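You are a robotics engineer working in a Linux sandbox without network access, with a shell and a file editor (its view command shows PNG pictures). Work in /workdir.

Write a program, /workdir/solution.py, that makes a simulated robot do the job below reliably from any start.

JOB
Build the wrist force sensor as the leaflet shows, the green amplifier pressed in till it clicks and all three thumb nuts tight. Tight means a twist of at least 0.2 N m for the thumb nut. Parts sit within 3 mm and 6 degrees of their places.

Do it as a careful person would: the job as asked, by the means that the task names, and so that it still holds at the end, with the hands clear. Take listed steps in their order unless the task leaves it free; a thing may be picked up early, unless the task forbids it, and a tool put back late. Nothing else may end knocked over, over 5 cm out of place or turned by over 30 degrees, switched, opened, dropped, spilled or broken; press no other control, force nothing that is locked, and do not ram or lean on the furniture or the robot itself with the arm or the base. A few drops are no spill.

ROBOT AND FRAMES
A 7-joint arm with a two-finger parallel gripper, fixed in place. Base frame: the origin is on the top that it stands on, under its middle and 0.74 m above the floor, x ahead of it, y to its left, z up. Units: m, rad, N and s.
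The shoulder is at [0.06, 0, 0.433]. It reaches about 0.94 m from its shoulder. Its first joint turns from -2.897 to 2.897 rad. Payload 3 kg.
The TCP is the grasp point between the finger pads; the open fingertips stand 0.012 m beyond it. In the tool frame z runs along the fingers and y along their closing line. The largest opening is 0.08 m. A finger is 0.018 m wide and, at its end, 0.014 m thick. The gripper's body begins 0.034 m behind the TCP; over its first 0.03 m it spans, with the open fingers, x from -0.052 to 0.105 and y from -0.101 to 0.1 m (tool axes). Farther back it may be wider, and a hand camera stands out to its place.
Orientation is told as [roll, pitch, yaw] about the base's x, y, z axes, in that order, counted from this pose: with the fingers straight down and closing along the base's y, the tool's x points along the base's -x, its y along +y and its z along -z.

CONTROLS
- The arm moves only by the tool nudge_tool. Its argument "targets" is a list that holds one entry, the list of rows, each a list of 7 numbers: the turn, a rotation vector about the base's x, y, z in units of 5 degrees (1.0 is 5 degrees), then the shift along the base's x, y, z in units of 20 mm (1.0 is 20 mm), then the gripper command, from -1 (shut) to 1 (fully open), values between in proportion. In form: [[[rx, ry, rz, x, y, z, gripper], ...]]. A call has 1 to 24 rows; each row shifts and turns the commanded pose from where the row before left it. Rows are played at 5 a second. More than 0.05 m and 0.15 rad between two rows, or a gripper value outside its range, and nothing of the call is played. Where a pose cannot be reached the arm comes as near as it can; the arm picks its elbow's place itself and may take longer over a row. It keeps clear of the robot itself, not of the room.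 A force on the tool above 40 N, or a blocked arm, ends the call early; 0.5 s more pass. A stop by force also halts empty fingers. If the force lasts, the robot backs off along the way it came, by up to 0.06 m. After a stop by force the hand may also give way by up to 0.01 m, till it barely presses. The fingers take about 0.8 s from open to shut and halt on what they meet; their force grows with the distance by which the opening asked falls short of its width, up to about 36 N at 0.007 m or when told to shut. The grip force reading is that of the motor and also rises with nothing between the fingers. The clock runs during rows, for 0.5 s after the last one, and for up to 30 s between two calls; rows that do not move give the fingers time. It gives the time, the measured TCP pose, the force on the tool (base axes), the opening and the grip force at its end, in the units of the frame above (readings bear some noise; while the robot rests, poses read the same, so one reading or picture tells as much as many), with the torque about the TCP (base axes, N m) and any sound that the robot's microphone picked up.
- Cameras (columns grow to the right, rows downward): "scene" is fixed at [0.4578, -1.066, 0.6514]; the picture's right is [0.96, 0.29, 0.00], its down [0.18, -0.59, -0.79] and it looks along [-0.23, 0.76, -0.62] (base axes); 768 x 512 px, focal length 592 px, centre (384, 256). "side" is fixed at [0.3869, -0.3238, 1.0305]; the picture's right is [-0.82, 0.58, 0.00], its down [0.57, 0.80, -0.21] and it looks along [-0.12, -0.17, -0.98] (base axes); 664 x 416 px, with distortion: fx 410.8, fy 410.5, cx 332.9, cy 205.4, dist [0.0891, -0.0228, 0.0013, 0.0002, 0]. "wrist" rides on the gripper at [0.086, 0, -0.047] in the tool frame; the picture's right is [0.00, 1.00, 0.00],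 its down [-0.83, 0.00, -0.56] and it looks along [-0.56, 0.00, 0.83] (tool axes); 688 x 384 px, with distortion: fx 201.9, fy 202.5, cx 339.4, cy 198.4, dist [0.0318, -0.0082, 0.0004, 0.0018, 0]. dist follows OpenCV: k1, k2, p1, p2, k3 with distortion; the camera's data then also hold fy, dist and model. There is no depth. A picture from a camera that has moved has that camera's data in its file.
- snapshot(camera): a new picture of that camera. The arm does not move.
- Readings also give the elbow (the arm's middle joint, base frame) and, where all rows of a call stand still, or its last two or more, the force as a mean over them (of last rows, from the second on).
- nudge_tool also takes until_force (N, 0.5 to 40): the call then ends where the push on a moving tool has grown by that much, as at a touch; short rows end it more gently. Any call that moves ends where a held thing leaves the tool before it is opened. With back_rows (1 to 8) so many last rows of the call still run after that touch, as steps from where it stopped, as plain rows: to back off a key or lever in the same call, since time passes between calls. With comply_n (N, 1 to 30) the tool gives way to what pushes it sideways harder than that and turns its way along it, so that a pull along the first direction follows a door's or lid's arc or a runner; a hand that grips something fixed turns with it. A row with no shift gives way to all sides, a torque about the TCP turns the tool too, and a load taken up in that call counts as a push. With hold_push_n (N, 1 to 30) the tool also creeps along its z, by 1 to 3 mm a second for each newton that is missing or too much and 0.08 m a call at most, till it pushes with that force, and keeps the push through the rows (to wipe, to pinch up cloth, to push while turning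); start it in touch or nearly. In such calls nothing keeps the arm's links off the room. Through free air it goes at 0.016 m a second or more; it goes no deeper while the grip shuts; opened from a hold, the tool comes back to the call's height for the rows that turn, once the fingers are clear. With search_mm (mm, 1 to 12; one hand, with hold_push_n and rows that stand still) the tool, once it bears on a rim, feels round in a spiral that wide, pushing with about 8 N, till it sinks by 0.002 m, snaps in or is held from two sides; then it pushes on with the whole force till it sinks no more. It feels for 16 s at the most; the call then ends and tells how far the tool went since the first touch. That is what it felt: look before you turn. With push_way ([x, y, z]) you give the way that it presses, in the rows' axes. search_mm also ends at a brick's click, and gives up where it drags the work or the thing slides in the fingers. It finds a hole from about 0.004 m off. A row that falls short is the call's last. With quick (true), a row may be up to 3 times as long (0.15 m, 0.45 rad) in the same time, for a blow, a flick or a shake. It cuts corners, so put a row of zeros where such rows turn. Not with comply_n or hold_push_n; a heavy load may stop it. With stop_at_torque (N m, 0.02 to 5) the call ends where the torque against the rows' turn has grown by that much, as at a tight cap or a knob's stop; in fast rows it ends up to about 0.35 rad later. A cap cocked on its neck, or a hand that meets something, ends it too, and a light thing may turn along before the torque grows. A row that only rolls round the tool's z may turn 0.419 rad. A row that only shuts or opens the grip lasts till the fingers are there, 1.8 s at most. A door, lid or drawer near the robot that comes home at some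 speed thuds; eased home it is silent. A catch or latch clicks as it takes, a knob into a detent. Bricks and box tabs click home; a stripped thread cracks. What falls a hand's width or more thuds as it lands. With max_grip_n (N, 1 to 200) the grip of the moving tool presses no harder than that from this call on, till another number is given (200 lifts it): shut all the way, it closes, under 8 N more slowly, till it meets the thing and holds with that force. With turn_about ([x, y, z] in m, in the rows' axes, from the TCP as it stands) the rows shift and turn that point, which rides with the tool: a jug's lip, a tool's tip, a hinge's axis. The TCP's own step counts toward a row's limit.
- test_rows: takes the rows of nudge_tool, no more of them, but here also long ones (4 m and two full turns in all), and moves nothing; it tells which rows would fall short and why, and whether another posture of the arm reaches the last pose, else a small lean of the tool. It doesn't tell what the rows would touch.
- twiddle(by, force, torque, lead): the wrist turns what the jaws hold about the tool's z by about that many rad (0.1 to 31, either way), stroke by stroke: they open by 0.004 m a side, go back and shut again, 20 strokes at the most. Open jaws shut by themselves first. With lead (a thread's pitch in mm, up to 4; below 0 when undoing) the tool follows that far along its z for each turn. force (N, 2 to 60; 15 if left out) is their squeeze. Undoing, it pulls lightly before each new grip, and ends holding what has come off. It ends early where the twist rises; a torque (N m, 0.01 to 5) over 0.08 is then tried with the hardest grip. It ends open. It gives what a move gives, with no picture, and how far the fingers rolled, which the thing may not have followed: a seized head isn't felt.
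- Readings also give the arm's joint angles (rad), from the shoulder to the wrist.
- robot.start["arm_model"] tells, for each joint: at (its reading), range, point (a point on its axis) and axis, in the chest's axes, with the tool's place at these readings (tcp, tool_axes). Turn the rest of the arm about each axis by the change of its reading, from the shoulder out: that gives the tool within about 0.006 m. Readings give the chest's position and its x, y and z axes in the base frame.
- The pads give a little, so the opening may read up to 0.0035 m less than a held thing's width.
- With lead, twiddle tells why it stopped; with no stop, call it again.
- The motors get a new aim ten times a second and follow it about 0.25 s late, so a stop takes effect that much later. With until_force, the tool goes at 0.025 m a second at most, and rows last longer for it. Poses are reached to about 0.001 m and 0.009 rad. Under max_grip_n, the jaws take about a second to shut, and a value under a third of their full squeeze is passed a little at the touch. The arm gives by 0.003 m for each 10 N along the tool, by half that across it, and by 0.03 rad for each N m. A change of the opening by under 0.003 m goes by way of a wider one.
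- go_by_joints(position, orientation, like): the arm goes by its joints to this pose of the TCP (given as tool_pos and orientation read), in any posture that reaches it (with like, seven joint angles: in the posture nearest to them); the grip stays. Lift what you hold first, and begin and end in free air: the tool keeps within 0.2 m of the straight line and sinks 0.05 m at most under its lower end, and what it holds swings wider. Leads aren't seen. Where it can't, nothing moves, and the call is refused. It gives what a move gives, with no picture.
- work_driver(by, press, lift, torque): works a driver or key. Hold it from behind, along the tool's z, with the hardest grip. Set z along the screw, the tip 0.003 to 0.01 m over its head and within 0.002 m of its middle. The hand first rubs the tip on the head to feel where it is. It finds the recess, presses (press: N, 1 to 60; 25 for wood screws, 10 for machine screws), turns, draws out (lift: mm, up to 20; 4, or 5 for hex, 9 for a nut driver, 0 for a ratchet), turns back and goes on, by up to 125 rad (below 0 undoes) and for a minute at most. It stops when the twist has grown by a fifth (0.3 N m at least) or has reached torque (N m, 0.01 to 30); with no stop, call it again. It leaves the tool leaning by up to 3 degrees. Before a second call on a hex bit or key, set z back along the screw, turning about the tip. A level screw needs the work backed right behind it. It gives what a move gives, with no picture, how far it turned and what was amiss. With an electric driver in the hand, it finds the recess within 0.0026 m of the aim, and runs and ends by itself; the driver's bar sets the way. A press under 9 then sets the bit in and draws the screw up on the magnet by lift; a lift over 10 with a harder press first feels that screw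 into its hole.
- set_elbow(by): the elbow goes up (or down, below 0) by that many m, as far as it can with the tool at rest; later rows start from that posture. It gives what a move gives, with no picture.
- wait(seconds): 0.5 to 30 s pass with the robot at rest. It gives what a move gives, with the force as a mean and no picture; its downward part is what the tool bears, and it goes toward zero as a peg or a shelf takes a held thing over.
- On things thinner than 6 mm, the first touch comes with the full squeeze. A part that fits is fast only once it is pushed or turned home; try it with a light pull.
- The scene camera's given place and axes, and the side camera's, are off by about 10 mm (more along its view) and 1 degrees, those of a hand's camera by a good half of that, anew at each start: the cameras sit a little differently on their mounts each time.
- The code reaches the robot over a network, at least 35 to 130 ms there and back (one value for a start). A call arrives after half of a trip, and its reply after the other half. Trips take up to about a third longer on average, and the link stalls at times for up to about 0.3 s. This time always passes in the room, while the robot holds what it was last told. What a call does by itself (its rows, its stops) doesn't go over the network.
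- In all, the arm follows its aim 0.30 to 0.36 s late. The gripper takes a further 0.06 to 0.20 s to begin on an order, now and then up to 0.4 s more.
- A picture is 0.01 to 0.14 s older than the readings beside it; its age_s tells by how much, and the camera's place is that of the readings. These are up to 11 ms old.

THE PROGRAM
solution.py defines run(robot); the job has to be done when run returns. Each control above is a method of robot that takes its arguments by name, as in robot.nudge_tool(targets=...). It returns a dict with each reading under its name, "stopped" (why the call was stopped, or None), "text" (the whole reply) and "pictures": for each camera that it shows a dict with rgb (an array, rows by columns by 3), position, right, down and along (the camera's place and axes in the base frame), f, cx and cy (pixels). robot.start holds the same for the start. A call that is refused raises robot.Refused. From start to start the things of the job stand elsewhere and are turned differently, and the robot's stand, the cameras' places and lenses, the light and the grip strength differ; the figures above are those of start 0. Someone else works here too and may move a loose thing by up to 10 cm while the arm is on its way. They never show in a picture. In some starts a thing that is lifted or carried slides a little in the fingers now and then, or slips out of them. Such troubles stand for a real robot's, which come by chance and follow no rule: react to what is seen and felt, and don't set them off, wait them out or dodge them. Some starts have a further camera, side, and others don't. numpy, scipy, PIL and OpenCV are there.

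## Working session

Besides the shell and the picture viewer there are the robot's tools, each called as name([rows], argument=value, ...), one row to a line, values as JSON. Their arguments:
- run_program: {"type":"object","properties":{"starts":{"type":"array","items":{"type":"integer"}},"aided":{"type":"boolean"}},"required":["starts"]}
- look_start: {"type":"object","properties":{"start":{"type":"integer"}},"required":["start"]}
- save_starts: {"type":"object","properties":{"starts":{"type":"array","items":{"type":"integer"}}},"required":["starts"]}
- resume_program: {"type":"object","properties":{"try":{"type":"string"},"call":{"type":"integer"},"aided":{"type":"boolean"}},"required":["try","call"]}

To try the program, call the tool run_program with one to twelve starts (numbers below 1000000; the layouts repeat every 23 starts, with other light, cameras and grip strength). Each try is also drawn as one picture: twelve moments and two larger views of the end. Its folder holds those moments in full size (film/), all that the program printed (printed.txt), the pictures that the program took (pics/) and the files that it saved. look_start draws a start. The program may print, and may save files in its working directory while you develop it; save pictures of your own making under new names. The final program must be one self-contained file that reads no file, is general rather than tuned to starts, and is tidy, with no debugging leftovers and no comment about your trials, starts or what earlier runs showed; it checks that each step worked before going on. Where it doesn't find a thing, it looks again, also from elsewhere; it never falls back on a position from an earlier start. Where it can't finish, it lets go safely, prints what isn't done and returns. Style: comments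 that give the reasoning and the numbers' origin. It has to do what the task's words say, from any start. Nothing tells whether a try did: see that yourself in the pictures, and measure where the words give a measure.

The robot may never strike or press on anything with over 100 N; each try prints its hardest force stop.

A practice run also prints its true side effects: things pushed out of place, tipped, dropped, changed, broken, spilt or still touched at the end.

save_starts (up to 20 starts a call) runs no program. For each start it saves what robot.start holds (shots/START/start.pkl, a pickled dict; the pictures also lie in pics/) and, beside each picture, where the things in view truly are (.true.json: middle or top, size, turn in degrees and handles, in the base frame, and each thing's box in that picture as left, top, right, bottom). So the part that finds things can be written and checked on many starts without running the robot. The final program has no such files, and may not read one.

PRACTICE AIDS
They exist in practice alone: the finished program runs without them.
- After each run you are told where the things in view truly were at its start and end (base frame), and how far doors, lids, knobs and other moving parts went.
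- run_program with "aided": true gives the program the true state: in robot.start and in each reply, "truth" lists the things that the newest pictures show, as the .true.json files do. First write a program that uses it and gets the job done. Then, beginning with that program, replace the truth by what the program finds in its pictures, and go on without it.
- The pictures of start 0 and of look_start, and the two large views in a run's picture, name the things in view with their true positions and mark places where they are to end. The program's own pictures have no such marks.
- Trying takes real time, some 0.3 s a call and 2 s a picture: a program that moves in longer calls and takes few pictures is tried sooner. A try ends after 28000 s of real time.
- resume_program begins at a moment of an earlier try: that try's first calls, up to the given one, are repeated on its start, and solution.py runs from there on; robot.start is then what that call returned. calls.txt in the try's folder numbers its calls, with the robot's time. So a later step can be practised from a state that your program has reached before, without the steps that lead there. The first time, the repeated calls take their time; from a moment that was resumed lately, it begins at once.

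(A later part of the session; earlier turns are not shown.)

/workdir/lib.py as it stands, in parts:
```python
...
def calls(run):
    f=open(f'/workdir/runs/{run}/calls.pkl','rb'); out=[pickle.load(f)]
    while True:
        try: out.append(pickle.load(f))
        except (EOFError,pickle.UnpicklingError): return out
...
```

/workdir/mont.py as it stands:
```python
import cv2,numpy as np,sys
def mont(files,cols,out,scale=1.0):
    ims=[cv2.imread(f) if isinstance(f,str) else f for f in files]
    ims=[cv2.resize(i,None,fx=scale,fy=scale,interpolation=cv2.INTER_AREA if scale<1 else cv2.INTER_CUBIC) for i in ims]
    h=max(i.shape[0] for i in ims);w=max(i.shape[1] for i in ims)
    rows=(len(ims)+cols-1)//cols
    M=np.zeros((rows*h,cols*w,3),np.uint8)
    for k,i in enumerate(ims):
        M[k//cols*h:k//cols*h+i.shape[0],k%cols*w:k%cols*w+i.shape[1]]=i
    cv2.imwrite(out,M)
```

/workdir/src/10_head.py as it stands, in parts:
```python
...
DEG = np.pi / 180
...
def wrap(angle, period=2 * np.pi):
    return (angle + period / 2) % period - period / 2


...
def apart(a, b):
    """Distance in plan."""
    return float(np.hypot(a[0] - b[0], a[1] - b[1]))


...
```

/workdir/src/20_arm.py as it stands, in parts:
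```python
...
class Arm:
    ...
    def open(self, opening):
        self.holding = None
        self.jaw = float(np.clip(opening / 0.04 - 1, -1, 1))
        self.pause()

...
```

```bash
cd /workdir && cat > t30.py <<'E'
from lib import *
run=sys.argv[1]; a,b=int(sys.argv[2]),int(sys.argv[3])
C=calls(run)
for n in range(a,min(b+1,len(C))):
    name,kw,r=C[n]
    if not isinstance(r,dict): continue
    T=r.get('truth') or []
    T=T['things'] if isinstance(T,dict) else T
    nuts=[(t['centre'],t['yaw']) for t in T if t['name']=='thumb nut']
    print(n,name,r.get('orientation',[0,0,0])[2] if 'orientation' in r else '',r.get('gripper_width'),r.get('torque'),list(r.get('pictures',{})),nuts)
E
python t30.py 020_start18 515 540; python - <<'E'
import sys; sys.argv=['']
exec(open('/workdir/lib.py').read())
C=calls('020_start18')
T=C[539][2]['truth']; T=T['things'] if isinstance(T,dict) else T
for t in T: print(t)
E
```

```text
515 nudge_tool 2.791 0.025 [0.03, -0.03, 0.0] [] [([0.345, 0.327, 0.076], -14.0), ([0.255, 0.417, 0.008], 124.0), ([0.309, 0.264, 0.077], -33.0)]
516 nudge_tool -0.337 0.025 [0.04, 0.03, 0.01] [] [([0.345, 0.327, 0.076], -14.0), ([0.255, 0.417, 0.008], 124.0), ([0.309, 0.264, 0.076], 147.0)]
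517 nudge_tool -0.337 0.0308 [0.0, -0.05, -0.04] [] [([0.345, 0.327, 0.076], -14.0), ([0.255, 0.417, 0.008], 124.0), ([0.309, 0.264, 0.076], 147.0)]
518 nudge_tool 2.775 0.0308 [-0.02, 0.02, 0.01] [] [([0.345, 0.327, 0.076], -14.0), ([0.255, 0.417, 0.008], 124.0), ([0.309, 0.264, 0.076], 147.0)]
519 nudge_tool 2.775 0.0308 [-0.02, 0.0, 0.03] [] [([0.345, 0.327, 0.076], -14.0), ([0.255, 0.417, 0.008], 124.0), ([0.309, 0.264, 0.076], 147.0)]
520 nudge_tool 2.775 0.025 [0.04, -0.02, 0.04] [] [([0.345, 0.327, 0.076], -14.0), ([0.255, 0.417, 0.008], 124.0), ([0.309, 0.264, 0.076], 147.0)]
521 nudge_tool 1.976 0.0246 [-0.02, -0.01, -0.05] [] [([0.345, 0.327, 0.076], -14.0), ([0.255, 0.417, 0.008], 124.0), ([0.309, 0.264, 0.076], 98.0)]
522 nudge_tool 1.984 0.0243 [-0.01, -0.1, -0.02] [] [([0.345, 0.327, 0.076], -14.0), ([0.255, 0.417, 0.008], 124.0), ([0.309, 0.264, 0.076], 99.0)]
523 nudge_tool 1.037 0.0243 [-0.09, -0.13, 0.17] [] [([0.345, 0.327, 0.076], -14.0), ([0.255, 0.417, 0.008], 124.0), ([0.309, 0.264, 0.076], 45.0)]
524 nudge_tool 1.035 0.0314 [-0.05, 0.01, -0.01] [] [([0.345, 0.327, 0.076], -14.0), ([0.255, 0.417, 0.008], 124.0), ([0.309, 0.264, 0.076], 45.0)]
525 nudge_tool -3.053 0.0314 [-0.02, -0.02, 0.0] [] [([0.345, 0.327, 0.076], -14.0), ([0.255, 0.417, 0.008], 124.0), ([0.309, 0.264, 0.076], 45.0)]
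526 nudge_tool -3.059 0.0314 [0.01, -0.02, 0.01] [] [([0.345, 0.327, 0.076], -14.0), ([0.255, 0.417, 0.008], 124.0), ([0.309, 0.264, 0.076], 45.0)]
527 nudge_tool -3.059 0.0251 [0.04, 0.02, -0.02] [] [([0.345, 0.327, 0.076], -14.0), ([0.255, 0.417, 0.008], 124.0), ([0.309, 0.264, 0.076], 45.0)]
528 nudge_tool 3.065 0.0256 [-0.01, 0.06, -0.01] [] [([0.345, 0.327, 0.076], -14.0), ([0.255, 0.417, 0.008], 124.0), ([0.309, 0.264, 0.076], 46.0)]
529 nudge_tool 3.072 0.0246 [-0.11, 0.03, 0.03] [] [([0.345, 0.327, 0.076], -14.0), ([0.255, 0.417, 0.008], 124.0), ([0.309, 0.264, 0.076], 46.0)]
530 nudge_tool 2.131 0.0252 [-0.04, 0.05, 0.3] [] [([0.345, 0.327, 0.076], -14.0), ([0.255, 0.417, 0.008], 124.0), ([0.309, 0.264, 0.076], -2.0)]
531 nudge_tool 2.121 0.0319 [0.01, -0.01, 0.04] [] [([0.345, 0.327, 0.076], -14.0), ([0.255, 0.417, 0.008], 124.0), ([0.309, 0.264, 0.076], -2.0)]
532 nudge_tool 2.121 0.0319 [0.01, -0.01, 0.0] [] [([0.345, 0.327, 0.076], -14.0), ([0.255, 0.417, 0.008], 124.0), ([0.309, 0.264, 0.076], -2.0)]
533 nudge_tool 2.121 0.0002 [0.03, 0.0, 0.02] [] [([0.345, 0.327, 0.076], -14.0), ([0.255, 0.417, 0.008], 124.0), ([0.309, 0.264, 0.076], -2.0)]
534 nudge_tool 2.121 0.0002 [0.02, 0.03, 0.01] [] [([0.345, 0.327, 0.076], -14.0), ([0.255, 0.417, 0.008], 124.0), ([0.309, 0.264, 0.076], -2.0)]
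535 nudge_tool 2.121 0.0002 [-0.02, -0.01, 0.01] [] [([0.345, 0.327, 0.076], -14.0), ([0.255, 0.417, 0.008], 124.0), ([0.309, 0.264, 0.076], -2.0)]
536 nudge_tool 2.121 0.0002 [-0.02, 0.0, -0.01] [] [([0.345, 0.327, 0.076], -14.0), ([0.255, 0.417, 0.008], 124.0), ([0.309, 0.264, 0.076], -2.0)]
537 nudge_tool 2.121 0.0002 [0.04, -0.01, 0.02] [] [([0.345, 0.327, 0.076], -14.0), ([0.255, 0.417, 0.008], 124.0), ([0.309, 0.264, 0.076], -2.0)]
538 wait 2.121 0.0002 [0.02, -0.02, -0.01] [] [([0.345, 0.327, 0.076], -14.0), ([0.255, 0.417, 0.008], 124.0), ([0.309, 0.264, 0.076], -2.0)]
539 snapshot  None None ['wrist'] [([0.345, 0.327, 0.076], -14.0), ([0.255, 0.417, 0.008], 124.0), ([0.309, 0.264, 0.076], -2.0)]
540 nudge_tool 2.121 0.036 [0.02, 0.01, -0.02] [] [([0.345, 0.327, 0.076], -14.0), ([0.255, 0.417, 0.008], 124.0), ([0.309, 0.264, 0.076], -2.0)]
{'name': 'load cell', 'centre': [0.312, 0.304, 0.028], 'size': [0.025, 0.025, 0.025], 'yaw': 160.0, 'tilt': 0, 'foot_top_z': [0.016, 0.041]}
{'name': 'load cap', 'centre': [0.311, 0.304, 0.04], 'size': [0.018, 0.018, 0.012], 'yaw': -17.0, 'tilt': 0, 'foot_top_z': [0.034, 0.046]}
{'name': 'preload bush', 'centre': [0.381, 0.263, 0.061], 'size': [0.02, 0.02, 0.015], 'yaw': 115.0, 'tilt': 0, 'foot_top_z': [0.053, 0.068]}
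{'name': 'load cell', 'centre': [0.344, 0.247, 0.028], 'size': [0.025, 0.025, 0.025], 'yaw': -98.0, 'tilt': 0, 'foot_top_z': [0.016, 0.041]}
{'name': 'load cap', 'centre': [0.377, 0.303, 0.04], 'size': [0.018, 0.018, 0.012], 'yaw': 72.0, 'tilt': 0, 'foot_top_z': [0.034, 0.046]}
{'name': 'preload bush', 'centre': [0.344, 0.327, 0.06], 'size': [0.02, 0.02, 0.015], 'yaw': -113.0, 'tilt': 0, 'foot_top_z': [0.053, 0.068]}
{'name': 'load cell', 'centre': [0.378, 0.303, 0.028], 'size': [0.025, 0.025, 0.025], 'yaw': 134.0, 'tilt': 0, 'foot_top_z': [0.016, 0.041]}
{'name': 'load cap', 'centre': [0.344, 0.247, 0.04], 'size': [0.018, 0.018, 0.012], 'yaw': -132.0, 'tilt': 0, 'foot_top_z': [0.034, 0.046]}
{'name': 'preload bush', 'centre': [0.308, 0.264, 0.06], 'size': [0.02, 0.02, 0.015], 'yaw': -152.0, 'tilt': 0, 'foot_top_z': [0.053, 0.068]}
{'name': 'housing ring', 'centre': [0.345, 0.286, 0.031], 'size': [0.122, 0.12, 0.03], 'yaw': 112.0, 'tilt': 0, 'foot_top_z': [0.016, 0.046]}
{'name': 'tool plate', 'centre': [0.344, 0.286, 0.056], 'size': [0.122, 0.12, 0.021], 'yaw': 179.0, 'tilt': 0, 'foot_top_z': [0.046, 0.067]}
{'name': 'amplifier module', 'centre': [0.345, 0.285, 0.03], 'size': [0.022, 0.022, 0.016], 'yaw': 0.0, 'tilt': 0, 'foot_top_z': [0.022, 0.038]}
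{'name': 'thumb nut', 'centre': [0.345, 0.327, 0.076], 'size': [0.026, 0.026, 0.016], 'yaw': -14.0, 'tilt': 0, 'foot_top_z': [0.068, 0.084]}
{'name': 'thumb nut', 'centre': [0.255, 0.417, 0.008], 'size': [0.026, 0.026, 0.016], 'yaw': 124.0, 'tilt': 0, 'foot_top_z': [0.0, 0.016]}
{'name': 'thumb nut', 'centre': [0.309, 0.264, 0.076], 'size': [0.026, 0.026, 0.016], 'yaw': -2.0, 'tilt': 0, 'foot_top_z': [0.068, 0.084]}
{'name': 'sensor flange', 'centre': [0.345, 0.285, 0.039], 'size': [0.132, 0.132, 0.078], 'yaw': -180.0, 'tilt': 0, 'foot_top_z': [0.0, 0.078]}
```

```bash
cd /workdir && cat > t31.py <<'E'
from lib import *
def table(run, verbose=True):
    C=calls(run); last={}; tot={}
    for n in range(1,len(C)):
        name,kw,r=C[n]
        if not isinstance(r,dict) or 'tool_pos' not in r: continue
        T=r.get('truth') or []
        T=T['things'] if isinstance(T,dict) else T
        fl=[t for t in T if t['name']=='sensor flange']
        nuts=[t for t in T if t['name']=='thumb nut' and 0.07<t['centre'][2]<0.0775 and apart(t['centre'],r['tool_pos'])<0.012]
        if not nuts or r['tool_pos'][2]>0.095: continue
        t=nuts[0]
        rows=kw.get('targets',[[[0]*7]])[0]
        turn=sum(x[2] for x in rows)*5
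        if rows[0][6]>-0.9 and name=='nudge_tool' or (abs(turn)<0.5 and name=='nudge_tool'): continue
        prev=C[n-1][2]; PT=prev.get('truth') or []; PT=PT['things'] if isinstance(PT,dict) else PT
        p=[u for u in PT if u['name']=='thumb nut' and apart(u['centre'],t['centre'])<0.01]
        dn=wrap(np.radians(t['yaw']-p[0]['yaw']))/DEG if p else np.nan
        dh=wrap(r['orientation'][2]-prev['orientation'][2])/DEG
        if abs(turn)>100 and not r['stopped']: continue
        print(n,t['centre'][:2],'asked %.0f hand %.1f nut %.0f (%.0f)'%(turn,dh,dn,t['yaw']),'w %.1f'%(r['gripper_width']*1000),'Tz',r['torque'][2],'N',r['finger_force'],'STOP' if r['stopped'] else '',fl and fl[0]['yaw'])
if __name__=='__main__': table(sys.argv[1])
E
python t31.py 020_start18; python t31.py 020_start22
```

```text
428 [0.345, 0.327] asked -210 hand -95.8 nut -96 (24) w 24.8 Tz -0.04 N 12.1 STOP 180.0
430 [0.345, 0.327] asked -54 hand -42.9 nut -42 (-17) w 24.5 Tz -0.15 N 42.1 STOP 180.0
521 [0.309, 0.264] asked -182 hand -45.8 nut -49 (98) w 24.6 Tz -0.05 N 13.3 STOP -180.0
523 [0.309, 0.264] asked -54 hand -54.3 nut -54 (45) w 24.3 Tz 0.17 N 42.2  -180.0
528 [0.309, 0.264] asked -193 hand -9.1 nut 1 (46) w 25.6 Tz -0.01 N 13.7 STOP -180.0
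530 [0.309, 0.264] asked -54 hand -53.9 nut -48 (-2) w 25.2 Tz 0.3 N 42.7  -180.0
613 [0.381, 0.264] asked -196 hand -92.5 nut -77 (161) w 24.8 Tz -0.09 N 12.8 STOP 180.0
615 [0.381, 0.264] asked -54 hand -54.1 nut -53 (108) w 24.6 Tz 0.12 N 42.3  180.0
620 [0.381, 0.263] asked -199 hand -2.8 nut 0 (108) w 25.3 Tz 0.14 N 13.9 STOP 180.0
622 [0.381, 0.263] asked -54 hand -9.5 nut -10 (99) w 24.6 Tz -0.16 N 42.5 STOP 180.0
638 [0.345, 0.327] asked -1 hand -0.6 nut 0 (41) w 25.1 Tz 0.09 N 43.7  180.0
639 [0.345, 0.327] asked -1 hand -1.3 nut -1 (40) w 25.1 Tz 0.2 N 44.0  180.0
640 [0.345, 0.327] asked -1 hand -1.3 nut -2 (38) w 25.1 Tz 0.19 N 44.1  180.0
641 [0.345, 0.327] asked -1 hand -0.8 nut 0 (38) w 25.1 Tz 0.21 N 44.9  180.0
642 [0.345, 0.327] asked -1 hand -1.3 nut -2 (36) w 25.1 Tz 0.16 N 43.5  180.0
643 [0.345, 0.327] asked -1 hand -1.4 nut -1 (35) w 25.1 Tz 0.24 N 43.6  180.0
644 [0.345, 0.327] asked -1 hand -0.9 nut -1 (34) w 25.1 Tz 0.23 N 44.5  180.0
645 [0.345, 0.327] asked -1 hand -1.2 nut -1 (33) w 25.1 Tz 0.24 N 43.6  180.0
646 [0.345, 0.327] asked -1 hand -1.4 nut -1 (32) w 25.1 Tz 0.22 N 44.0  180.0
647 [0.345, 0.327] asked -1 hand -0.7 nut -1 (31) w 25.1 Tz 0.19 N 44.2  180.0
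648 [0.345, 0.327] asked -1 hand -1.2 nut -1 (30) w 25.1 Tz 0.21 N 44.0  180.0
649 [0.345, 0.327] asked -1 hand -1.2 nut -1 (29) w 25.1 Tz 0.22 N 43.8  180.0
656 [0.308, 0.264] asked -1 hand -1.0 nut -1 (59) w 24.4 Tz 0.03 N 44.7  180.0
657 [0.308, 0.264] asked -1 hand -1.2 nut -1 (58) w 24.4 Tz 0.01 N 44.1  180.0
658 [0.308, 0.264] asked -1 hand -1.0 nut -1 (57) w 24.4 Tz 0.0 N 43.9  180.0
659 [0.308, 0.264] asked -1 hand -1.4 nut -2 (55) w 24.4 Tz 0.04 N 43.9  180.0
660 [0.308, 0.264] asked -1 hand -1.0 nut -1 (54) w 24.4 Tz 0.03 N 44.0  180.0
661 [0.308, 0.264] asked -1 hand -1.0 nut -1 (53) w 24.4 Tz 0.03 N 43.9  180.0
662 [0.308, 0.264] asked -1 hand -1.4 nut -1 (52) w 24.4 Tz 0.0 N 43.8  180.0
663 [0.308, 0.264] asked -1 hand -1.1 nut -1 (51) w 24.4 Tz 0.01 N 43.9  179.0
664 [0.308, 0.264] asked -1 hand -1.0 nut -1 (50) w 24.4 Tz 0.05 N 43.8  179.0
665 [0.308, 0.264] asked -1 hand -1.2 nut -1 (49) w 24.4 Tz 0.0 N 44.2  179.0
666 [0.308, 0.264] asked -1 hand -1.0 nut -1 (48) w 24.4 Tz 0.06 N 44.2  179.0
667 [0.308, 0.264] asked -1 hand -1.5 nut -2 (46) w 24.4 Tz 0.04 N 43.6  179.0
674 [0.381, 0.263] asked -1 hand -0.7 nut 0 (99) w 24.9 Tz 0.21 N 44.5  179.0
675 [0.381, 0.263] asked -1 hand -1.3 nut 0 (99) w 24.9 Tz 0.16 N 43.7  179.0
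676 [0.381, 0.263] asked -1 hand -1.0 nut 0 (99) w 25.0 Tz 0.15 N 43.8  179.0
677 [0.381, 0.263] asked -1 hand -1.5 nut 0 (99) w 25.0 Tz 0.15 N 44.1  179.0
678 [0.381, 0.263] asked -1 hand -1.0 nut 0 (99) w 24.9 Tz 0.06 N 44.2  179.0
679 [0.381, 0.263] asked -1 hand -1.2 nut 0 (99) w 24.7 Tz 0.04 N 43.8  179.0
680 [0.381, 0.263] asked -1 hand -1.5 nut 0 (99) w 24.6 Tz 0.02 N 44.4  179.0
681 [0.381, 0.263] asked -1 hand -1.1 nut 0 (99) w 24.6 Tz 0.03 N 44.2  179.0
682 [0.381, 0.263] asked -1 hand -0.9 nut 0 (99) w 24.5 Tz 0.08 N 43.8  179.0
683 [0.381, 0.263] asked -1 hand -0.7 nut 0 (99) w 24.5 Tz 0.12 N 44.2  179.0
684 [0.381, 0.263] asked -1 hand -1.3 nut 0 (99) w 24.5 Tz 0.17 N 44.2  179.0
685 [0.381, 0.263] asked -1 hand -1.0 nut -1 (98) w 24.5 Tz 0.25 N 44.2  179.0
413 [0.227, -0.395] asked -211 hand 162.6 nut 162 (-22) w 25.1 Tz -0.09 N 15.4 STOP 90.0
415 [0.227, -0.395] asked -54 hand -54.1 nut -52 (-73) w 24.9 Tz 0.24 N 30.0  90.0
420 [0.227, -0.395] asked -212 hand -10.3 nut 0 (-73) w 25.4 Tz 0.04 N 13.8 STOP 90.0
422 [0.227, -0.395] asked -54 hand -54.4 nut -5 (-78) w 24.8 Tz 0.07 N 29.3  90.0
427 [0.227, -0.395] asked -223 hand -0.6 nut 0 (-78) w 25.5 Tz 0.06 N 14.1 STOP 90.0
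429 [0.227, -0.395] asked -54 hand -54.8 nut -3 (-81) w 24.8 Tz -0.04 N 29.1  90.0
434 [0.227, -0.395] asked -225 hand -2.2 nut 0 (-80) w 25.1 Tz -0.02 N 13.3 STOP 90.0
436 [0.227, -0.395] asked -54 hand -3.5 nut -1 (-81) w 24.7 Tz -0.02 N 30.2 STOP 90.0
538 [0.164, -0.358] asked -196 hand -62.1 nut -48 (-109) w 25.2 Tz -0.06 N 14.9 STOP 90.0
540 [0.164, -0.358] asked -54 hand -53.9 nut -53 (-162) w 24.7 Tz 0.02 N 30.7  90.0
545 [0.164, -0.358] asked -200 hand -8.5 nut -5 (-167) w 24.8 Tz -0.12 N 13.9 STOP 90.0
547 [0.164, -0.358] asked -54 hand -54.1 nut -52 (142) w 24.8 Tz 0.19 N 30.5  90.0
552 [0.164, -0.358] asked -210 hand -3.8 nut 1 (143) w 25.7 Tz -0.05 N 15.1 STOP 90.0
554 [0.164, -0.358] asked -54 hand -34.5 nut -18 (125) w 24.8 Tz -0.06 N 28.5 STOP 90.0
645 [0.164, -0.431] asked -200 hand -126.7 nut -106 (-18) w 25.4 Tz 0.1 N 12.4 STOP 90.0
647 [0.164, -0.431] asked -54 hand -53.9 nut -40 (-57) w 25.3 Tz 0.17 N 31.6  90.0
652 [0.164, -0.431] asked -202 hand -24.8 nut 0 (-57) w 25.5 Tz 0.06 N 14.1 STOP 90.0
654 [0.164, -0.431] asked -54 hand -54.2 nut -2 (-59) w 24.7 Tz 0.08 N 29.1  90.0
659 [0.164, -0.431] asked -215 hand -9.3 nut 0 (-59) w 25.3 Tz 0.01 N 13.6 STOP 89.0
661 [0.164, -0.431] asked -54 hand -54.8 nut -3 (-62) w 24.7 Tz -0.01 N 29.1  89.0
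666 [0.164, -0.431] asked -220 hand -3.5 nut 0 (-62) w 26.0 Tz 0.06 N 14.2 STOP 89.0
668 [0.164, -0.431] asked -54 hand -54.1 nut -2 (-63) w 25.2 Tz 0.23 N 28.6  89.0
673 [0.164, -0.431] asked -223 hand -1.3 nut 0 (-63) w 25.7 Tz -0.04 N 14.1 STOP 89.0
675 [0.164, -0.431] asked -54 hand -54.1 nut -2 (-65) w 24.5 Tz 0.3 N 28.4  89.0
691 [0.227, -0.395] asked -1 hand -0.5 nut 0 (-79) w 24.7 Tz 0.24 N 31.0  90.0
692 [0.227, -0.395] asked -1 hand -1.1 nut 0 (-79) w 25.1 Tz 0.23 N 30.6  90.0
693 [0.227, -0.395] asked -1 hand -1.1 nut 0 (-79) w 25.1 Tz 0.3 N 30.9  90.0
694 [0.227, -0.395] asked -1 hand -1.0 nut 0 (-79) w 25.1 Tz 0.22 N 30.8  90.0
695 [0.227, -0.395] asked -1 hand -1.7 nut 0 (-79) w 25.1 Tz 0.23 N 31.1  90.0
696 [0.227, -0.395] asked -1 hand -1.0 nut -1 (-80) w 25.2 Tz 0.23 N 30.7  90.0
697 [0.227, -0.395] asked -1 hand -1.2 nut 0 (-80) w 25.2 Tz 0.2 N 30.8  90.0
698 [0.227, -0.395] asked -1 hand -1.3 nut 0 (-80) w 25.2 Tz 0.18 N 30.7  90.0
699 [0.227, -0.395] asked -1 hand -1.3 nut 0 (-80) w 25.2 Tz 0.18 N 31.0  90.0
700 [0.227, -0.395] asked -1 hand -0.8 nut 0 (-80) w 25.2 Tz 0.18 N 30.7  90.0
701 [0.227, -0.395] asked -1 hand -1.3 nut 0 (-80) w 25.2 Tz 0.13 N 31.2  90.0
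702 [0.227, -0.395] asked -1 hand -1.4 nut 0 (-80) w 25.2 Tz 0.14 N 30.7  90.0
709 [0.164, -0.358] asked -1 hand -0.6 nut 0 (131) w 24.9 Tz 0.2 N 30.7  89.0
710 [0.164, -0.358] asked -1 hand -1.1 nut 0 (131) w 24.9 Tz 0.19 N 31.3  89.0
711 [0.164, -0.358] asked -1 hand -1.3 nut 0 (131) w 24.9 Tz 0.18 N 30.5  89.0
712 [0.164, -0.358] asked -1 hand -1.0 nut 0 (131) w 24.9 Tz 0.13 N 30.8  89.0
713 [0.164, -0.358] asked -1 hand -1.4 nut 0 (131) w 24.9 Tz 0.12 N 31.6  89.0
714 [0.164, -0.358] asked -1 hand -1.1 nut 0 (131) w 24.9 Tz 0.13 N 30.9  89.0
715 [0.164, -0.358] asked -1 hand -1.0 nut 0 (131) w 24.8 Tz 0.14 N 30.4  89.0
716 [0.164, -0.358] asked -1 hand -1.2 nut 0 (131) w 24.8 Tz 0.11 N 31.4  89.0
717 [0.164, -0.358] asked -1 hand -1.3 nut 0 (131) w 25.0 Tz 0.12 N 31.3  89.0
718 [0.164, -0.358] asked -1 hand -1.0 nut 0 (131) w 25.0 Tz 0.09 N 30.8  89.0
719 [0.164, -0.358] asked -1 hand -1.4 nut 0 (131) w 24.8 Tz 0.03 N 30.7  89.0
720 [0.164, -0.358] asked -1 hand -1.1 nut 0 (131) w 24.8 Tz -0.01 N 30.8  89.0
727 [0.164, -0.431] asked -1 hand -0.6 nut 0 (-65) w 24.7 Tz 0.16 N 30.6  89.0
728 [0.164, -0.431] asked -1 hand -1.2 nut 0 (-65) w 24.7 Tz 0.21 N 31.3  89.0
729 [0.164, -0.431] asked -1 hand -1.2 nut -1 (-66) w 24.7 Tz 0.31 N 31.0  89.0
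730 [0.164, -0.431] asked -1 hand -1.1 nut 0 (-66) w 24.7 Tz 0.35 N 31.1  89.0
731 [0.164, -0.431] asked -1 hand -1.1 nut -1 (-67) w 24.7 Tz 0.31 N 30.7  89.0
732 [0.164, -0.431] asked -1 hand -1.1 nut 0 (-67) w 24.7 Tz 0.32 N 30.8  89.0
733 [0.164, -0.431] asked -1 hand -1.1 nut -1 (-68) w 24.8 Tz 0.33 N 30.8  89.0
734 [0.164, -0.431] asked -1 hand -1.0 nut 0 (-68) w 24.8 Tz 0.26 N 31.1  89.0
735 [0.164, -0.431] asked -1 hand -1.5 nut -1 (-69) w 24.9 Tz 0.3 N 31.3  89.0
736 [0.164, -0.431] asked -1 hand -1.2 nut 0 (-69) w 24.9 Tz 0.17 N 31.3  89.0
737 [0.164, -0.431] asked -1 hand -1.2 nut 0 (-69) w 25.3 Tz 0.29 N 31.1  89.0
738 [0.164, -0.431] asked -1 hand -1.1 nut -1 (-70) w 25.4 Tz 0.26 N 31.0  89.0
```

```bash
cd /workdir && cat > t32.py <<'E'
from lib import *
run=sys.argv[1]
C=calls(run); last=None
for n in range(1,len(C)):
    name,kw,r=C[n]
    if not isinstance(r,dict) or 'tool_pos' not in r: continue
    T=r.get('truth') or []
    T=T['things'] if isinstance(T,dict) else T
    fl=[t for t in T if t['name']=='sensor flange']
    nuts=sorted([(tuple(np.round(t['centre'][:2],2)),t['yaw']) for t in T if t['name']=='thumb nut' and 0.07<t['centre'][2]<0.0765])
    if not nuts: continue
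    cur=[y for _,y in nuts]
    if cur!=last: print(n,r['time'],name[:5],np.round(np.array(r['tool_pos'])*1000).tolist(),'w %.1f'%(r['gripper_width']*1000),r['torque'][2],cur,[c for c,_ in nuts] if last is None or len(cur)!=len(last) else '')
    last=cur
E
python t32.py 020_start18 | sed 's/np.float64//g' | head -70
```

```text
423 761.9 nudge [344.0, 327.0, 84.0] w 24.9 0.03 [120.0] [((0.34), (0.33))]
428 770.8 nudge [345.0, 327.0, 84.0] w 24.8 -0.04 [24.0] 
429 772.0 nudge [345.0, 327.0, 84.0] w 25.0 0.0 [25.0] 
430 778.4 nudge [345.0, 327.0, 84.0] w 24.5 -0.15 [-17.0] 
435 787.1 nudge [345.0, 327.0, 96.0] w 0.1 -0.01 [-16.0] 
458 820.7 nudge [309.0, 264.0, 92.0] w 24.8 0.0 [-15.0] 
485 868.2 nudge [309.0, 264.0, 94.0] w 25.3 0.05 [-14.0] 
516 925.2 nudge [309.0, 264.0, 90.0] w 25.0 0.01 [147.0, -14.0] [((0.31), (0.26)), ((0.34), (0.33))]
521 934.2 nudge [308.0, 264.0, 90.0] w 24.6 -0.05 [98.0, -14.0] 
522 935.4 nudge [308.0, 264.0, 90.0] w 24.3 -0.02 [99.0, -14.0] 
523 941.0 nudge [308.0, 264.0, 90.0] w 24.3 0.17 [45.0, -14.0] 
528 949.2 nudge [309.0, 264.0, 88.0] w 25.6 -0.01 [46.0, -14.0] 
530 956.3 nudge [309.0, 264.0, 88.0] w 25.2 0.3 [-2.0, -14.0] 
588 1059.8 nudge [380.0, 265.0, 88.0] w 25.1 -0.01 [8.0, -7.0] 
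589 1061.6 nudge [380.0, 265.0, 88.0] w 31.1 -0.03 [9.0, -7.0] 
593 1070.3 nudge [380.0, 265.0, 87.0] w 25.1 0.0 [15.0, -2.0] 
594 1071.7 nudge [380.0, 264.0, 88.0] w 31.0 -0.01 [17.0, -1.0] 
595 1074.3 nudge [382.0, 265.0, 87.0] w 31.0 0.04 [18.0, 0.0] 
597 1077.0 nudge [381.0, 264.0, 87.0] w 25.7 0.0 [21.0, 2.0] 
598 1080.3 nudge [380.0, 265.0, 87.0] w 24.9 -0.01 [28.0, 8.0] 
599 1081.6 nudge [380.0, 264.0, 88.0] w 31.1 0.01 [30.0, 10.0] 
600 1084.3 nudge [381.0, 264.0, 88.0] w 31.1 0.02 [30.0, 11.0] 
602 1087.1 nudge [381.0, 264.0, 86.0] w 25.6 0.0 [32.0, 14.0] 
603 1090.3 nudge [380.0, 265.0, 86.0] w 25.0 -0.01 [38.0, 21.0] 
604 1091.7 nudge [380.0, 264.0, 86.0] w 31.1 0.02 [42.0, 24.0] 
605 1094.2 nudge [380.0, 264.0, 86.0] w 31.1 0.0 [42.0, 25.0] 
607 1097.0 nudge [379.0, 265.0, 86.0] w 25.8 0.0 [45.0, 28.0] 
608 1100.6 nudge [381.0, 264.0, 85.0] w 24.8 -0.03 [55.0, 36.0, -122.0] [((0.31), (0.26)), ((0.34), (0.33)), ((0.38), (0.26))]
609 1102.0 nudge [380.0, 265.0, 85.0] w 30.9 -0.01 [56.0, 37.0, -122.0] 
612 1107.2 nudge [380.0, 265.0, 85.0] w 25.5 -0.01 [58.0, 39.0, -122.0] 
613 1109.0 nudge [381.0, 264.0, 86.0] w 24.8 -0.09 [61.0, 41.0, 161.0] 
615 1117.4 nudge [381.0, 264.0, 86.0] w 24.6 0.12 [61.0, 41.0, 108.0] 
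621 1126.9 nudge [381.0, 264.0, 85.0] w 24.6 0.09 [61.0, 41.0, 109.0] 
622 1129.5 nudge [381.0, 264.0, 85.0] w 24.6 -0.16 [61.0, 41.0, 99.0] 
639 1155.9 nudge [345.0, 327.0, 84.0] w 25.1 0.2 [61.0, 40.0, 99.0] 
640 1156.9 nudge [345.0, 327.0, 84.0] w 25.1 0.19 [61.0, 38.0, 99.0] 
642 1158.8 nudge [345.0, 327.0, 84.0] w 25.1 0.16 [61.0, 36.0, 99.0] 
643 1159.8 nudge [345.0, 327.0, 84.0] w 25.1 0.24 [61.0, 35.0, 99.0] 
644 1160.8 nudge [345.0, 327.0, 84.0] w 25.1 0.23 [61.0, 34.0, 99.0] 
645 1161.8 nudge [345.0, 327.0, 84.0] w 25.1 0.24 [61.0, 33.0, 99.0] 
646 1162.9 nudge [345.0, 327.0, 84.0] w 25.1 0.22 [61.0, 32.0, 99.0] 
647 1163.9 nudge [345.0, 327.0, 84.0] w 25.1 0.19 [61.0, 31.0, 99.0] 
648 1164.8 nudge [345.0, 327.0, 84.0] w 25.1 0.21 [61.0, 30.0, 99.0] 
649 1165.8 nudge [345.0, 327.0, 84.0] w 25.1 0.22 [61.0, 29.0, 99.0] 
655 1175.5 nudge [308.0, 263.0, 85.0] w 24.4 0.01 [60.0, 29.0, 99.0] 
656 1176.4 nudge [308.0, 263.0, 85.0] w 24.4 0.03 [59.0, 29.0, 99.0] 
657 1177.4 nudge [308.0, 263.0, 85.0] w 24.4 0.01 [58.0, 29.0, 99.0] 
658 1178.4 nudge [308.0, 263.0, 85.0] w 24.4 0.0 [57.0, 29.0, 99.0] 
659 1179.4 nudge [308.0, 263.0, 85.0] w 24.4 0.04 [55.0, 29.0, 99.0] 
660 1180.3 nudge [308.0, 263.0, 85.0] w 24.4 0.03 [54.0, 29.0, 99.0] 
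661 1181.3 nudge [308.0, 263.0, 85.0] w 24.4 0.03 [53.0, 29.0, 99.0] 
662 1182.3 nudge [308.0, 263.0, 85.0] w 24.4 0.0 [52.0, 29.0, 99.0] 
663 1183.3 nudge [308.0, 263.0, 85.0] w 24.4 0.01 [51.0, 29.0, 99.0] 
664 1184.3 nudge [308.0, 263.0, 85.0] w 24.4 0.05 [50.0, 29.0, 99.0] 
665 1185.3 nudge [308.0, 263.0, 85.0] w 24.4 0.0 [49.0, 29.0, 99.0] 
666 1186.2 nudge [308.0, 263.0, 85.0] w 24.4 0.06 [48.0, 29.0, 99.0] 
667 1187.2 nudge [308.0, 263.0, 84.0] w 24.4 0.04 [46.0, 29.0, 99.0] 
685 1209.5 nudge [381.0, 264.0, 84.0] w 24.5 0.25 [46.0, 29.0, 98.0] 
```

```bash
cd /workdir && python t32.py 020_start21 | sed 's/np.float64//g' | head -64; echo; python t32.py 018_start2 | sed 's/np.float64//g' | head -50; sed -n '/#575 /,/#613 /p' runs/020_start18/out.txt | cut -c1-110
```

```text
308 551.5 nudge [274.0, -165.0, 81.0] w 25.5 -0.01 [-105.0] [((0.27), (-0.16))]
309 555.8 go_by [337.0, -214.0, 81.0] w 25.5 0.02 [-93.0] 
367 670.6 nudge [355.0, -327.0, 85.0] w 24.8 0.04 [-124.0] 
372 679.3 nudge [355.0, -327.0, 85.0] w 25.3 0.0 [138.0] 
374 687.5 nudge [355.0, -327.0, 84.0] w 24.7 -0.01 [94.0] 
401 731.9 nudge [392.0, -264.0, 93.0] w 25.4 0.01 [95.0] 
405 738.5 nudge [391.0, -264.0, 92.0] w 25.4 0.01 [96.0] 
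455 834.5 nudge [391.0, -264.0, 85.0] w 25.2 -0.01 [96.0, 99.0] [((0.36), (-0.33)), ((0.39), (-0.26))]
456 835.7 nudge [391.0, -264.0, 85.0] w 24.9 -0.05 [96.0, 100.0] 
457 841.3 nudge [391.0, -264.0, 85.0] w 24.8 0.11 [96.0, 49.0] 
462 849.0 nudge [391.0, -264.0, 86.0] w 24.9 -0.05 [97.0, 42.0] 
463 850.2 nudge [391.0, -264.0, 86.0] w 24.6 -0.04 [97.0, 43.0] 
464 855.8 nudge [391.0, -264.0, 86.0] w 24.6 0.17 [97.0, -10.0] 
470 863.6 nudge [391.0, -264.0, 86.0] w 25.0 -0.11 [97.0, -9.0] 
471 870.3 nudge [391.0, -264.0, 86.0] w 25.0 -0.11 [97.0, -34.0] 
535 990.9 nudge [319.0, -264.0, 87.0] w 25.2 0.02 [101.0, -29.0] 
536 992.3 nudge [319.0, -264.0, 88.0] w 31.5 0.01 [103.0, -27.0] 
537 995.1 nudge [319.0, -264.0, 88.0] w 31.5 0.0 [104.0, -26.0] 
539 997.7 nudge [318.0, -264.0, 87.0] w 25.4 -0.01 [106.0, -23.0] 
540 1000.3 nudge [318.0, -264.0, 87.0] w 25.0 0.03 [109.0, -19.0] 
541 1001.7 nudge [318.0, -264.0, 87.0] w 31.0 0.01 [110.0, -18.0] 
542 1004.4 nudge [318.0, -264.0, 87.0] w 31.0 0.03 [110.0, -17.0] 
544 1007.0 nudge [319.0, -264.0, 86.0] w 25.5 0.04 [111.0, -15.0] 
545 1009.6 nudge [318.0, -264.0, 85.0] w 25.2 0.0 [113.0, -12.0] 
546 1011.0 nudge [319.0, -264.0, 86.0] w 31.1 0.01 [115.0, -9.0] 
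549 1016.2 nudge [319.0, -264.0, 86.0] w 25.5 0.03 [117.0, -6.0] 
550 1017.6 nudge [318.0, -264.0, 86.0] w 25.5 0.0 [167.0, 117.0, -6.0] [((0.32), (-0.26)), ((0.36), (-0.33)), ((0.39), (-0.26))]
551 1018.8 nudge [318.0, -264.0, 86.0] w 24.9 -0.02 [169.0, 117.0, -6.0] 
552 1023.6 nudge [318.0, -264.0, 86.0] w 24.9 -0.12 [152.0, 117.0, -6.0] 
553 1025.0 nudge [318.0, -264.0, 86.0] w 31.2 -0.01 [153.0, 117.0, -6.0] 
557 1032.3 nudge [318.0, -264.0, 97.0] w 0.0 0.02 [153.0, 116.0, -6.0] 
567 1048.0 nudge [355.0, -327.0, 84.0] w 24.4 0.02 [152.0, 116.0, -6.0] 
569 1050.0 nudge [355.0, -327.0, 84.0] w 24.4 0.18 [152.0, 115.0, -6.0] 
570 1051.1 nudge [355.0, -327.0, 84.0] w 24.4 0.2 [152.0, 114.0, -6.0] 
571 1052.1 nudge [355.0, -327.0, 84.0] w 24.4 0.16 [152.0, 113.0, -6.0] 
572 1053.1 nudge [355.0, -327.0, 84.0] w 24.4 0.23 [152.0, 111.0, -6.0] 
574 1055.1 nudge [355.0, -327.0, 84.0] w 24.4 0.29 [152.0, 110.0, -6.0] 
575 1056.1 nudge [355.0, -327.0, 84.0] w 24.4 0.28 [152.0, 109.0, -6.0] 
576 1057.1 nudge [355.0, -327.0, 84.0] w 24.4 0.29 [152.0, 108.0, -6.0] 
577 1058.1 nudge [355.0, -327.0, 84.0] w 24.4 0.3 [152.0, 107.0, -6.0] 
578 1059.1 nudge [355.0, -327.0, 84.0] w 24.4 0.27 [152.0, 106.0, -6.0] 
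579 1060.1 nudge [355.0, -327.0, 84.0] w 24.4 0.35 [152.0, 105.0, -6.0] 
604 1093.0 nudge [318.0, -264.0, 84.0] w 24.7 0.28 [151.0, 105.0, -6.0] 
605 1094.0 nudge [318.0, -264.0, 84.0] w 24.8 0.28 [150.0, 105.0, -6.0] 
607 1096.0 nudge [318.0, -264.0, 84.0] w 24.8 0.3 [149.0, 105.0, -6.0] 
608 1097.0 nudge [318.0, -264.0, 84.0] w 25.0 0.31 [148.0, 105.0, -6.0] 
609 1098.0 nudge [318.0, -264.0, 84.0] w 25.0 0.2 [147.0, 105.0, -6.0] 
610 1099.0 nudge [318.0, -264.0, 84.0] w 25.0 0.29 [146.0, 105.0, -6.0] 
612 1101.0 nudge [318.0, -264.0, 84.0] w 24.9 0.27 [145.0, 105.0, -6.0] 
613 1102.0 nudge [318.0, -264.0, 84.0] w 24.9 0.25 [144.0, 105.0, -6.0] 
615 1104.0 nudge [318.0, -264.0, 84.0] w 25.0 0.27 [143.0, 105.0, -6.0] 

436 767.2 nudge [394.0, 278.0, 86.0] w 25.0 0.04 [-151.0] [((0.4), (0.28))]
437 769.0 nudge [394.0, 278.0, 86.0] w 30.7 -0.04 [-152.0] 
441 776.4 nudge [394.0, 277.0, 85.0] w 25.1 -0.05 [77.0] 
442 777.5 nudge [394.0, 277.0, 85.0] w 24.6 0.0 [78.0] 
443 784.6 nudge [395.0, 278.0, 85.0] w 24.6 -0.02 [31.0] 
444 785.5 nudge [395.0, 278.0, 85.0] w 24.6 0.24 [30.0] 
445 786.4 nudge [395.0, 278.0, 85.0] w 24.6 0.19 [29.0] 
446 787.3 nudge [395.0, 278.0, 85.0] w 24.6 0.26 [28.0] 
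447 788.2 nudge [395.0, 278.0, 85.0] w 24.6 0.24 [27.0] 
448 789.2 nudge [395.0, 278.0, 85.0] w 24.6 0.26 [26.0] 
449 790.1 nudge [395.0, 278.0, 85.0] w 24.6 0.24 [25.0] 
450 791.0 nudge [395.0, 278.0, 85.0] w 24.6 0.29 [24.0] 
451 791.9 nudge [395.0, 278.0, 85.0] w 24.6 0.31 [23.0] 
457 801.3 nudge [395.0, 277.0, 135.0] w 0.0 0.02 [24.0] 
482 844.7 nudge [358.0, 214.0, 92.0] w 24.6 -0.01 [25.0] 
533 941.6 nudge [358.0, 213.0, 85.0] w 24.8 -0.01 [-165.0, 25.0] [((0.36), (0.21)), ((0.39), (0.28))]
535 948.0 nudge [358.0, 213.0, 85.0] w 24.6 0.11 [144.0, 25.0] 
540 955.5 nudge [359.0, 213.0, 86.0] w 24.8 -0.05 [154.0, 25.0] 
541 956.6 nudge [359.0, 213.0, 86.0] w 24.5 0.01 [155.0, 25.0] 
542 961.9 nudge [358.0, 212.0, 86.0] w 24.5 0.16 [104.0, 25.0] 
547 968.7 nudge [359.0, 213.0, 86.0] w 24.8 -0.18 [102.0, 25.0] 
548 969.8 nudge [359.0, 213.0, 86.0] w 24.8 -0.03 [103.0, 25.0] 
549 974.3 nudge [359.0, 213.0, 86.0] w 24.8 -0.18 [72.0, 25.0] 
550 975.8 nudge [359.0, 213.0, 86.0] w 31.7 0.01 [73.0, 25.0] 
611 1084.3 nudge [431.0, 214.0, 88.0] w 25.2 0.01 [79.0, 37.0] 
612 1085.6 nudge [432.0, 214.0, 89.0] w 30.9 -0.01 [80.0, 38.0] 
616 1093.3 nudge [431.0, 214.0, 87.0] w 25.5 -0.03 [86.0, 43.0] 
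617 1096.1 nudge [432.0, 214.0, 88.0] w 30.7 -0.03 [88.0, 44.0] 
620 1101.0 nudge [432.0, 214.0, 87.0] w 25.6 -0.01 [91.0, 46.0] 
621 1103.5 nudge [431.0, 214.0, 86.0] w 25.6 0.03 [97.0, 51.0] 
622 1104.8 nudge [432.0, 215.0, 88.0] w 30.3 0.01 [101.0, 54.0] 
623 1107.4 nudge [432.0, 214.0, 88.0] w 30.3 0.0 [102.0, 55.0] 
625 1109.8 nudge [431.0, 214.0, 86.0] w 25.4 0.02 [105.0, 58.0] 
626 1112.4 nudge [432.0, 214.0, 86.0] w 25.4 0.0 [111.0, 64.0] 
627 1113.7 nudge [431.0, 214.0, 86.0] w 31.4 0.0 [115.0, 68.0] 
628 1116.3 nudge [431.0, 215.0, 87.0] w 31.4 0.05 [115.0, 69.0] 
630 1118.9 nudge [431.0, 214.0, 86.0] w 25.2 -0.05 [118.0, 72.0] 
631 1121.4 nudge [431.0, 214.0, 85.0] w 24.8 0.04 [123.0, 78.0, -178.0] [((0.36), (0.21)), ((0.39), (0.28)), ((0.43), (0.21))]
632 1122.7 nudge [432.0, 214.0, 86.0] w 31.2 -0.01 [125.0, 80.0, -178.0] 
633 1125.2 nudge [432.0, 214.0, 86.0] w 31.2 0.02 [126.0, 81.0, -178.0] 
636 1129.6 nudge [432.0, 214.0, 85.0] w 25.7 0.21 [127.0, 82.0, 84.0] 
638 1134.3 nudge [433.0, 214.0, 85.0] w 24.6 -0.07 [127.0, 82.0, 71.0] 
 #575 nudge 1035.2 (1335) [381.0, 264.0, 90.6] [0.2, -0.1, 151.8] F [-0.2, -0.9, -0.2] w 31.1 q [0.7, 0.5, 0.0
 #576 nudge 1036.2 (1336) [381.1, 263.9, 90.5] [0.1, -0.2, 151.5] F [0.7, 0.0, 0.1] w 31.1 q [0.7, 0.5, 0.0, 2
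 #577 nudge 1038.0 (1340) [381.1, 264.0, 90.6] [0.1, -0.1, 151.5] F [1.23, 1.4, 0.27] w 25.6 q [0.7, 0.5, 0.0,
 #578 nudge 1040.5 (1350) [380.5, 264.6, 89.7] [0.1, 0.3, -42.9] F [-1.9, 3.1, -0.4] w 24.9 q [1.3, 0.6, -0.4,
 #579 nudge 1041.9 (1353) [381.3, 263.8, 89.6] [0.1, -0.2, -42.3] F [-0.52, 0.87, -0.25] w 30.9 q [1.3, 0.6, -
 #580 nudge 1044.6 (1355) [381.1, 263.6, 90.0] [0.2, 0.0, 151.0] F [-0.3, -0.1, 0.1] w 30.9 q [0.7, 0.5, 0.0, 
 #581 nudge 1045.6 (1355) [380.1, 264.6, 89.4] [0.1, 0.0, 150.8] F [0.0, 0.6, 0.4] w 30.9 q [0.7, 0.5, 0.0, 2.
 #582 nudge 1047.1 (1359) [380.1, 264.7, 89.3] [0.2, 0.0, 150.8] F [0.39, -0.07, -0.22] w 25.6 q [0.7, 0.5, 0.
 #583 nudge 1049.7 (1369) [380.3, 264.8, 89.0] [-0.1, 0.2, -43.7] F [0.2, 2.3, -0.2] w 24.8 q [1.3, 0.6, -0.4,
 #584 nudge 1051.1 (1372) [380.3, 264.8, 89.9] [0.0, 0.2, -43.6] F [0.17, 0.34, -0.89] w 31.0 q [1.3, 0.6, -0.
 #585 nudge 1053.9 (1375) [380.9, 264.2, 89.6] [-0.2, 0.0, 151.0] F [-0.3, -1.2, 0.6] w 31.0 q [0.7, 0.5, 0.0,
 #586 nudge 1054.8 (1376) [380.0, 263.2, 88.2] [-0.2, 0.1, 150.8] F [0.4, 0.0, 0.0] w 31.0 q [0.7, 0.5, 0.0, 2
 #587 nudge 1056.6 (1381) [380.7, 264.2, 88.6] [0.0, 0.0, 150.8] F [1.23, 1.62, 0.21] w 25.8 q [0.7, 0.5, -0.0
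 #588 nudge 1059.8 (1399) [380.3, 264.8, 88.1] [0.1, 0.1, -45.6] F [1.3, 3.3, -0.8] w 25.1 q [1.3, 0.6, -0.4, 
 #589 nudge 1061.6 (1405) [380.3, 264.8, 88.1] [0.1, 0.1, -45.8] F [0.14, 0.16, -0.3] w 31.1 q [1.3, 0.6, -0.4
 #590 nudge 1064.3 (1407) [380.4, 263.7, 88.8] [-0.1, -0.1, 150.1] F [0.1, 0.0, -0.6] w 31.1 q [0.7, 0.5, 0.0,
 #591 nudge 1065.3 (1408) [380.5, 264.0, 88.9] [-0.1, -0.2, 149.9] F [1.3, -0.5, -0.1] w 31.1 q [0.7, 0.5, 0.0
 #592 nudge 1067.1 (1413) [380.4, 264.3, 88.0] [-0.1, -0.2, 149.9] F [0.17, 0.32, 0.11] w 25.5 q [0.7, 0.5, 0.
 #593 nudge 1070.3 (1431) [379.9, 265.1, 87.4] [0.0, 0.1, -45.3] F [-0.3, 3.2, -0.2] w 25.1 q [1.3, 0.6, -0.4,
 #594 nudge 1071.7 (1437) [380.0, 263.6, 88.4] [0.0, 0.1, -45.1] F [0.12, 0.87, -0.83] w 31.0 q [1.3, 0.6, -0.
 #595 nudge 1074.3 (1440) [381.5, 264.9, 86.8] [0.2, -0.2, 150.0] F [0.1, -0.2, 0.4] w 31.0 q [0.7, 0.5, 0.0, 
 #596 nudge 1075.2 (1441) [380.9, 264.5, 87.0] [0.2, -0.2, 149.7] F [0.1, 0.8, -0.8] w 31.0 q [0.7, 0.5, 0.0, 
 #597 nudge 1077.0 (1448) [380.7, 264.2, 87.0] [-0.2, -0.1, 149.6] F [-0.24, -0.29, 0.28] w 25.7 q [0.7, 0.5, 
 #598 nudge 1080.3 (1468) [380.3, 264.7, 86.6] [0.2, 0.1, -44.6] F [1.9, 2.3, -0.4] w 24.9 q [1.3, 0.6, -0.4, 
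 #599 nudge 1081.6 (1475) [379.7, 264.1, 87.7] [0.2, 0.1, -44.6] F [0.8, 0.21, -0.88] w 31.1 q [1.3, 0.6, -0.4
 #600 nudge 1084.3 (1479) [380.7, 263.7, 87.5] [0.1, -0.1, 149.8] F [-0.3, 0.8, -0.9] w 31.1 q [0.7, 0.5, -0.0
 #601 nudge 1085.3 (1480) [380.6, 264.0, 86.4] [0.1, -0.2, 149.6] F [0.9, 0.1, -0.5] w 31.1 q [0.7, 0.5, 0.0, 
 #602 nudge 1087.1 (1486) [380.6, 264.1, 86.4] [0.1, -0.2, 149.6] F [0.97, 1.12, 0.02] w 25.6 q [0.7, 0.5, 0.0
 #603 nudge 1090.3 (1511) [380.2, 264.9, 85.6] [0.0, -0.1, -47.9] F [2.7, 2.8, 0.7] w 25.0 q [1.4, 0.6, -0.5, 
 #604 nudge 1091.7 (1518) [379.9, 263.8, 86.2] [0.0, -0.1, -47.4] F [0.53, 0.43, -0.81] w 31.1 q [1.4, 0.6, -0
 #605 nudge 1094.2 (1522) [379.6, 264.1, 85.8] [0.2, 0.0, 148.8] F [0.0, -0.4, -0.5] w 31.1 q [0.7, 0.5, -0.0,
 #606 nudge 1095.2 (1523) [379.7, 264.1, 85.8] [0.1, -0.1, 148.4] F [0.3, -0.5, 0.4] w 31.1 q [0.7, 0.5, -0.0,
 #607 nudge 1097.0 (1531) [379.2, 265.0, 85.8] [0.1, -0.1, 148.4] F [-0.06, 0.18, -0.1] w 25.8 q [0.7, 0.5, -0
 #608 nudge 1100.6 (1553) [380.7, 264.2, 85.4] [0.0, -0.1, -47.4] F [2.3, -0.9, -0.5] w 24.8 q [1.4, 0.6, -0.5
 #609 nudge 1102.0 (1557) [380.0, 265.0, 85.4] [0.0, -0.1, -46.9] F [0.49, -0.16, 0.09] w 30.9 q [1.4, 0.6, -0
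 #610 nudge 1104.6 (1560) [380.3, 265.3, 86.4] [0.2, 0.0, 148.6] F [0.5, 0.0, 0.5] w 30.9 q [0.7, 0.5, -0.0, 2
 #611 nudge 1105.6 (1561) [379.7, 264.5, 85.3] [0.2, 0.0, 148.2] F [0.6, 0.2, -0.1] w 30.9 q [0.7, 0.5, -0.0, 
 #612 nudge 1107.2 (1568) [379.7, 264.7, 85.3] [0.1, 0.0, 148.2] F [-0.15, 0.27, 0.16] w 25.5 q [0.7, 0.5, -0.
 #613 nudge 1109.0 (1578) [381.3, 263.7, 85.8] [0.0, -0.2, 55.7] F [0.2, 0.4, -0.3] w 24.8 q [1.0, 0.5, -0.2, 
```

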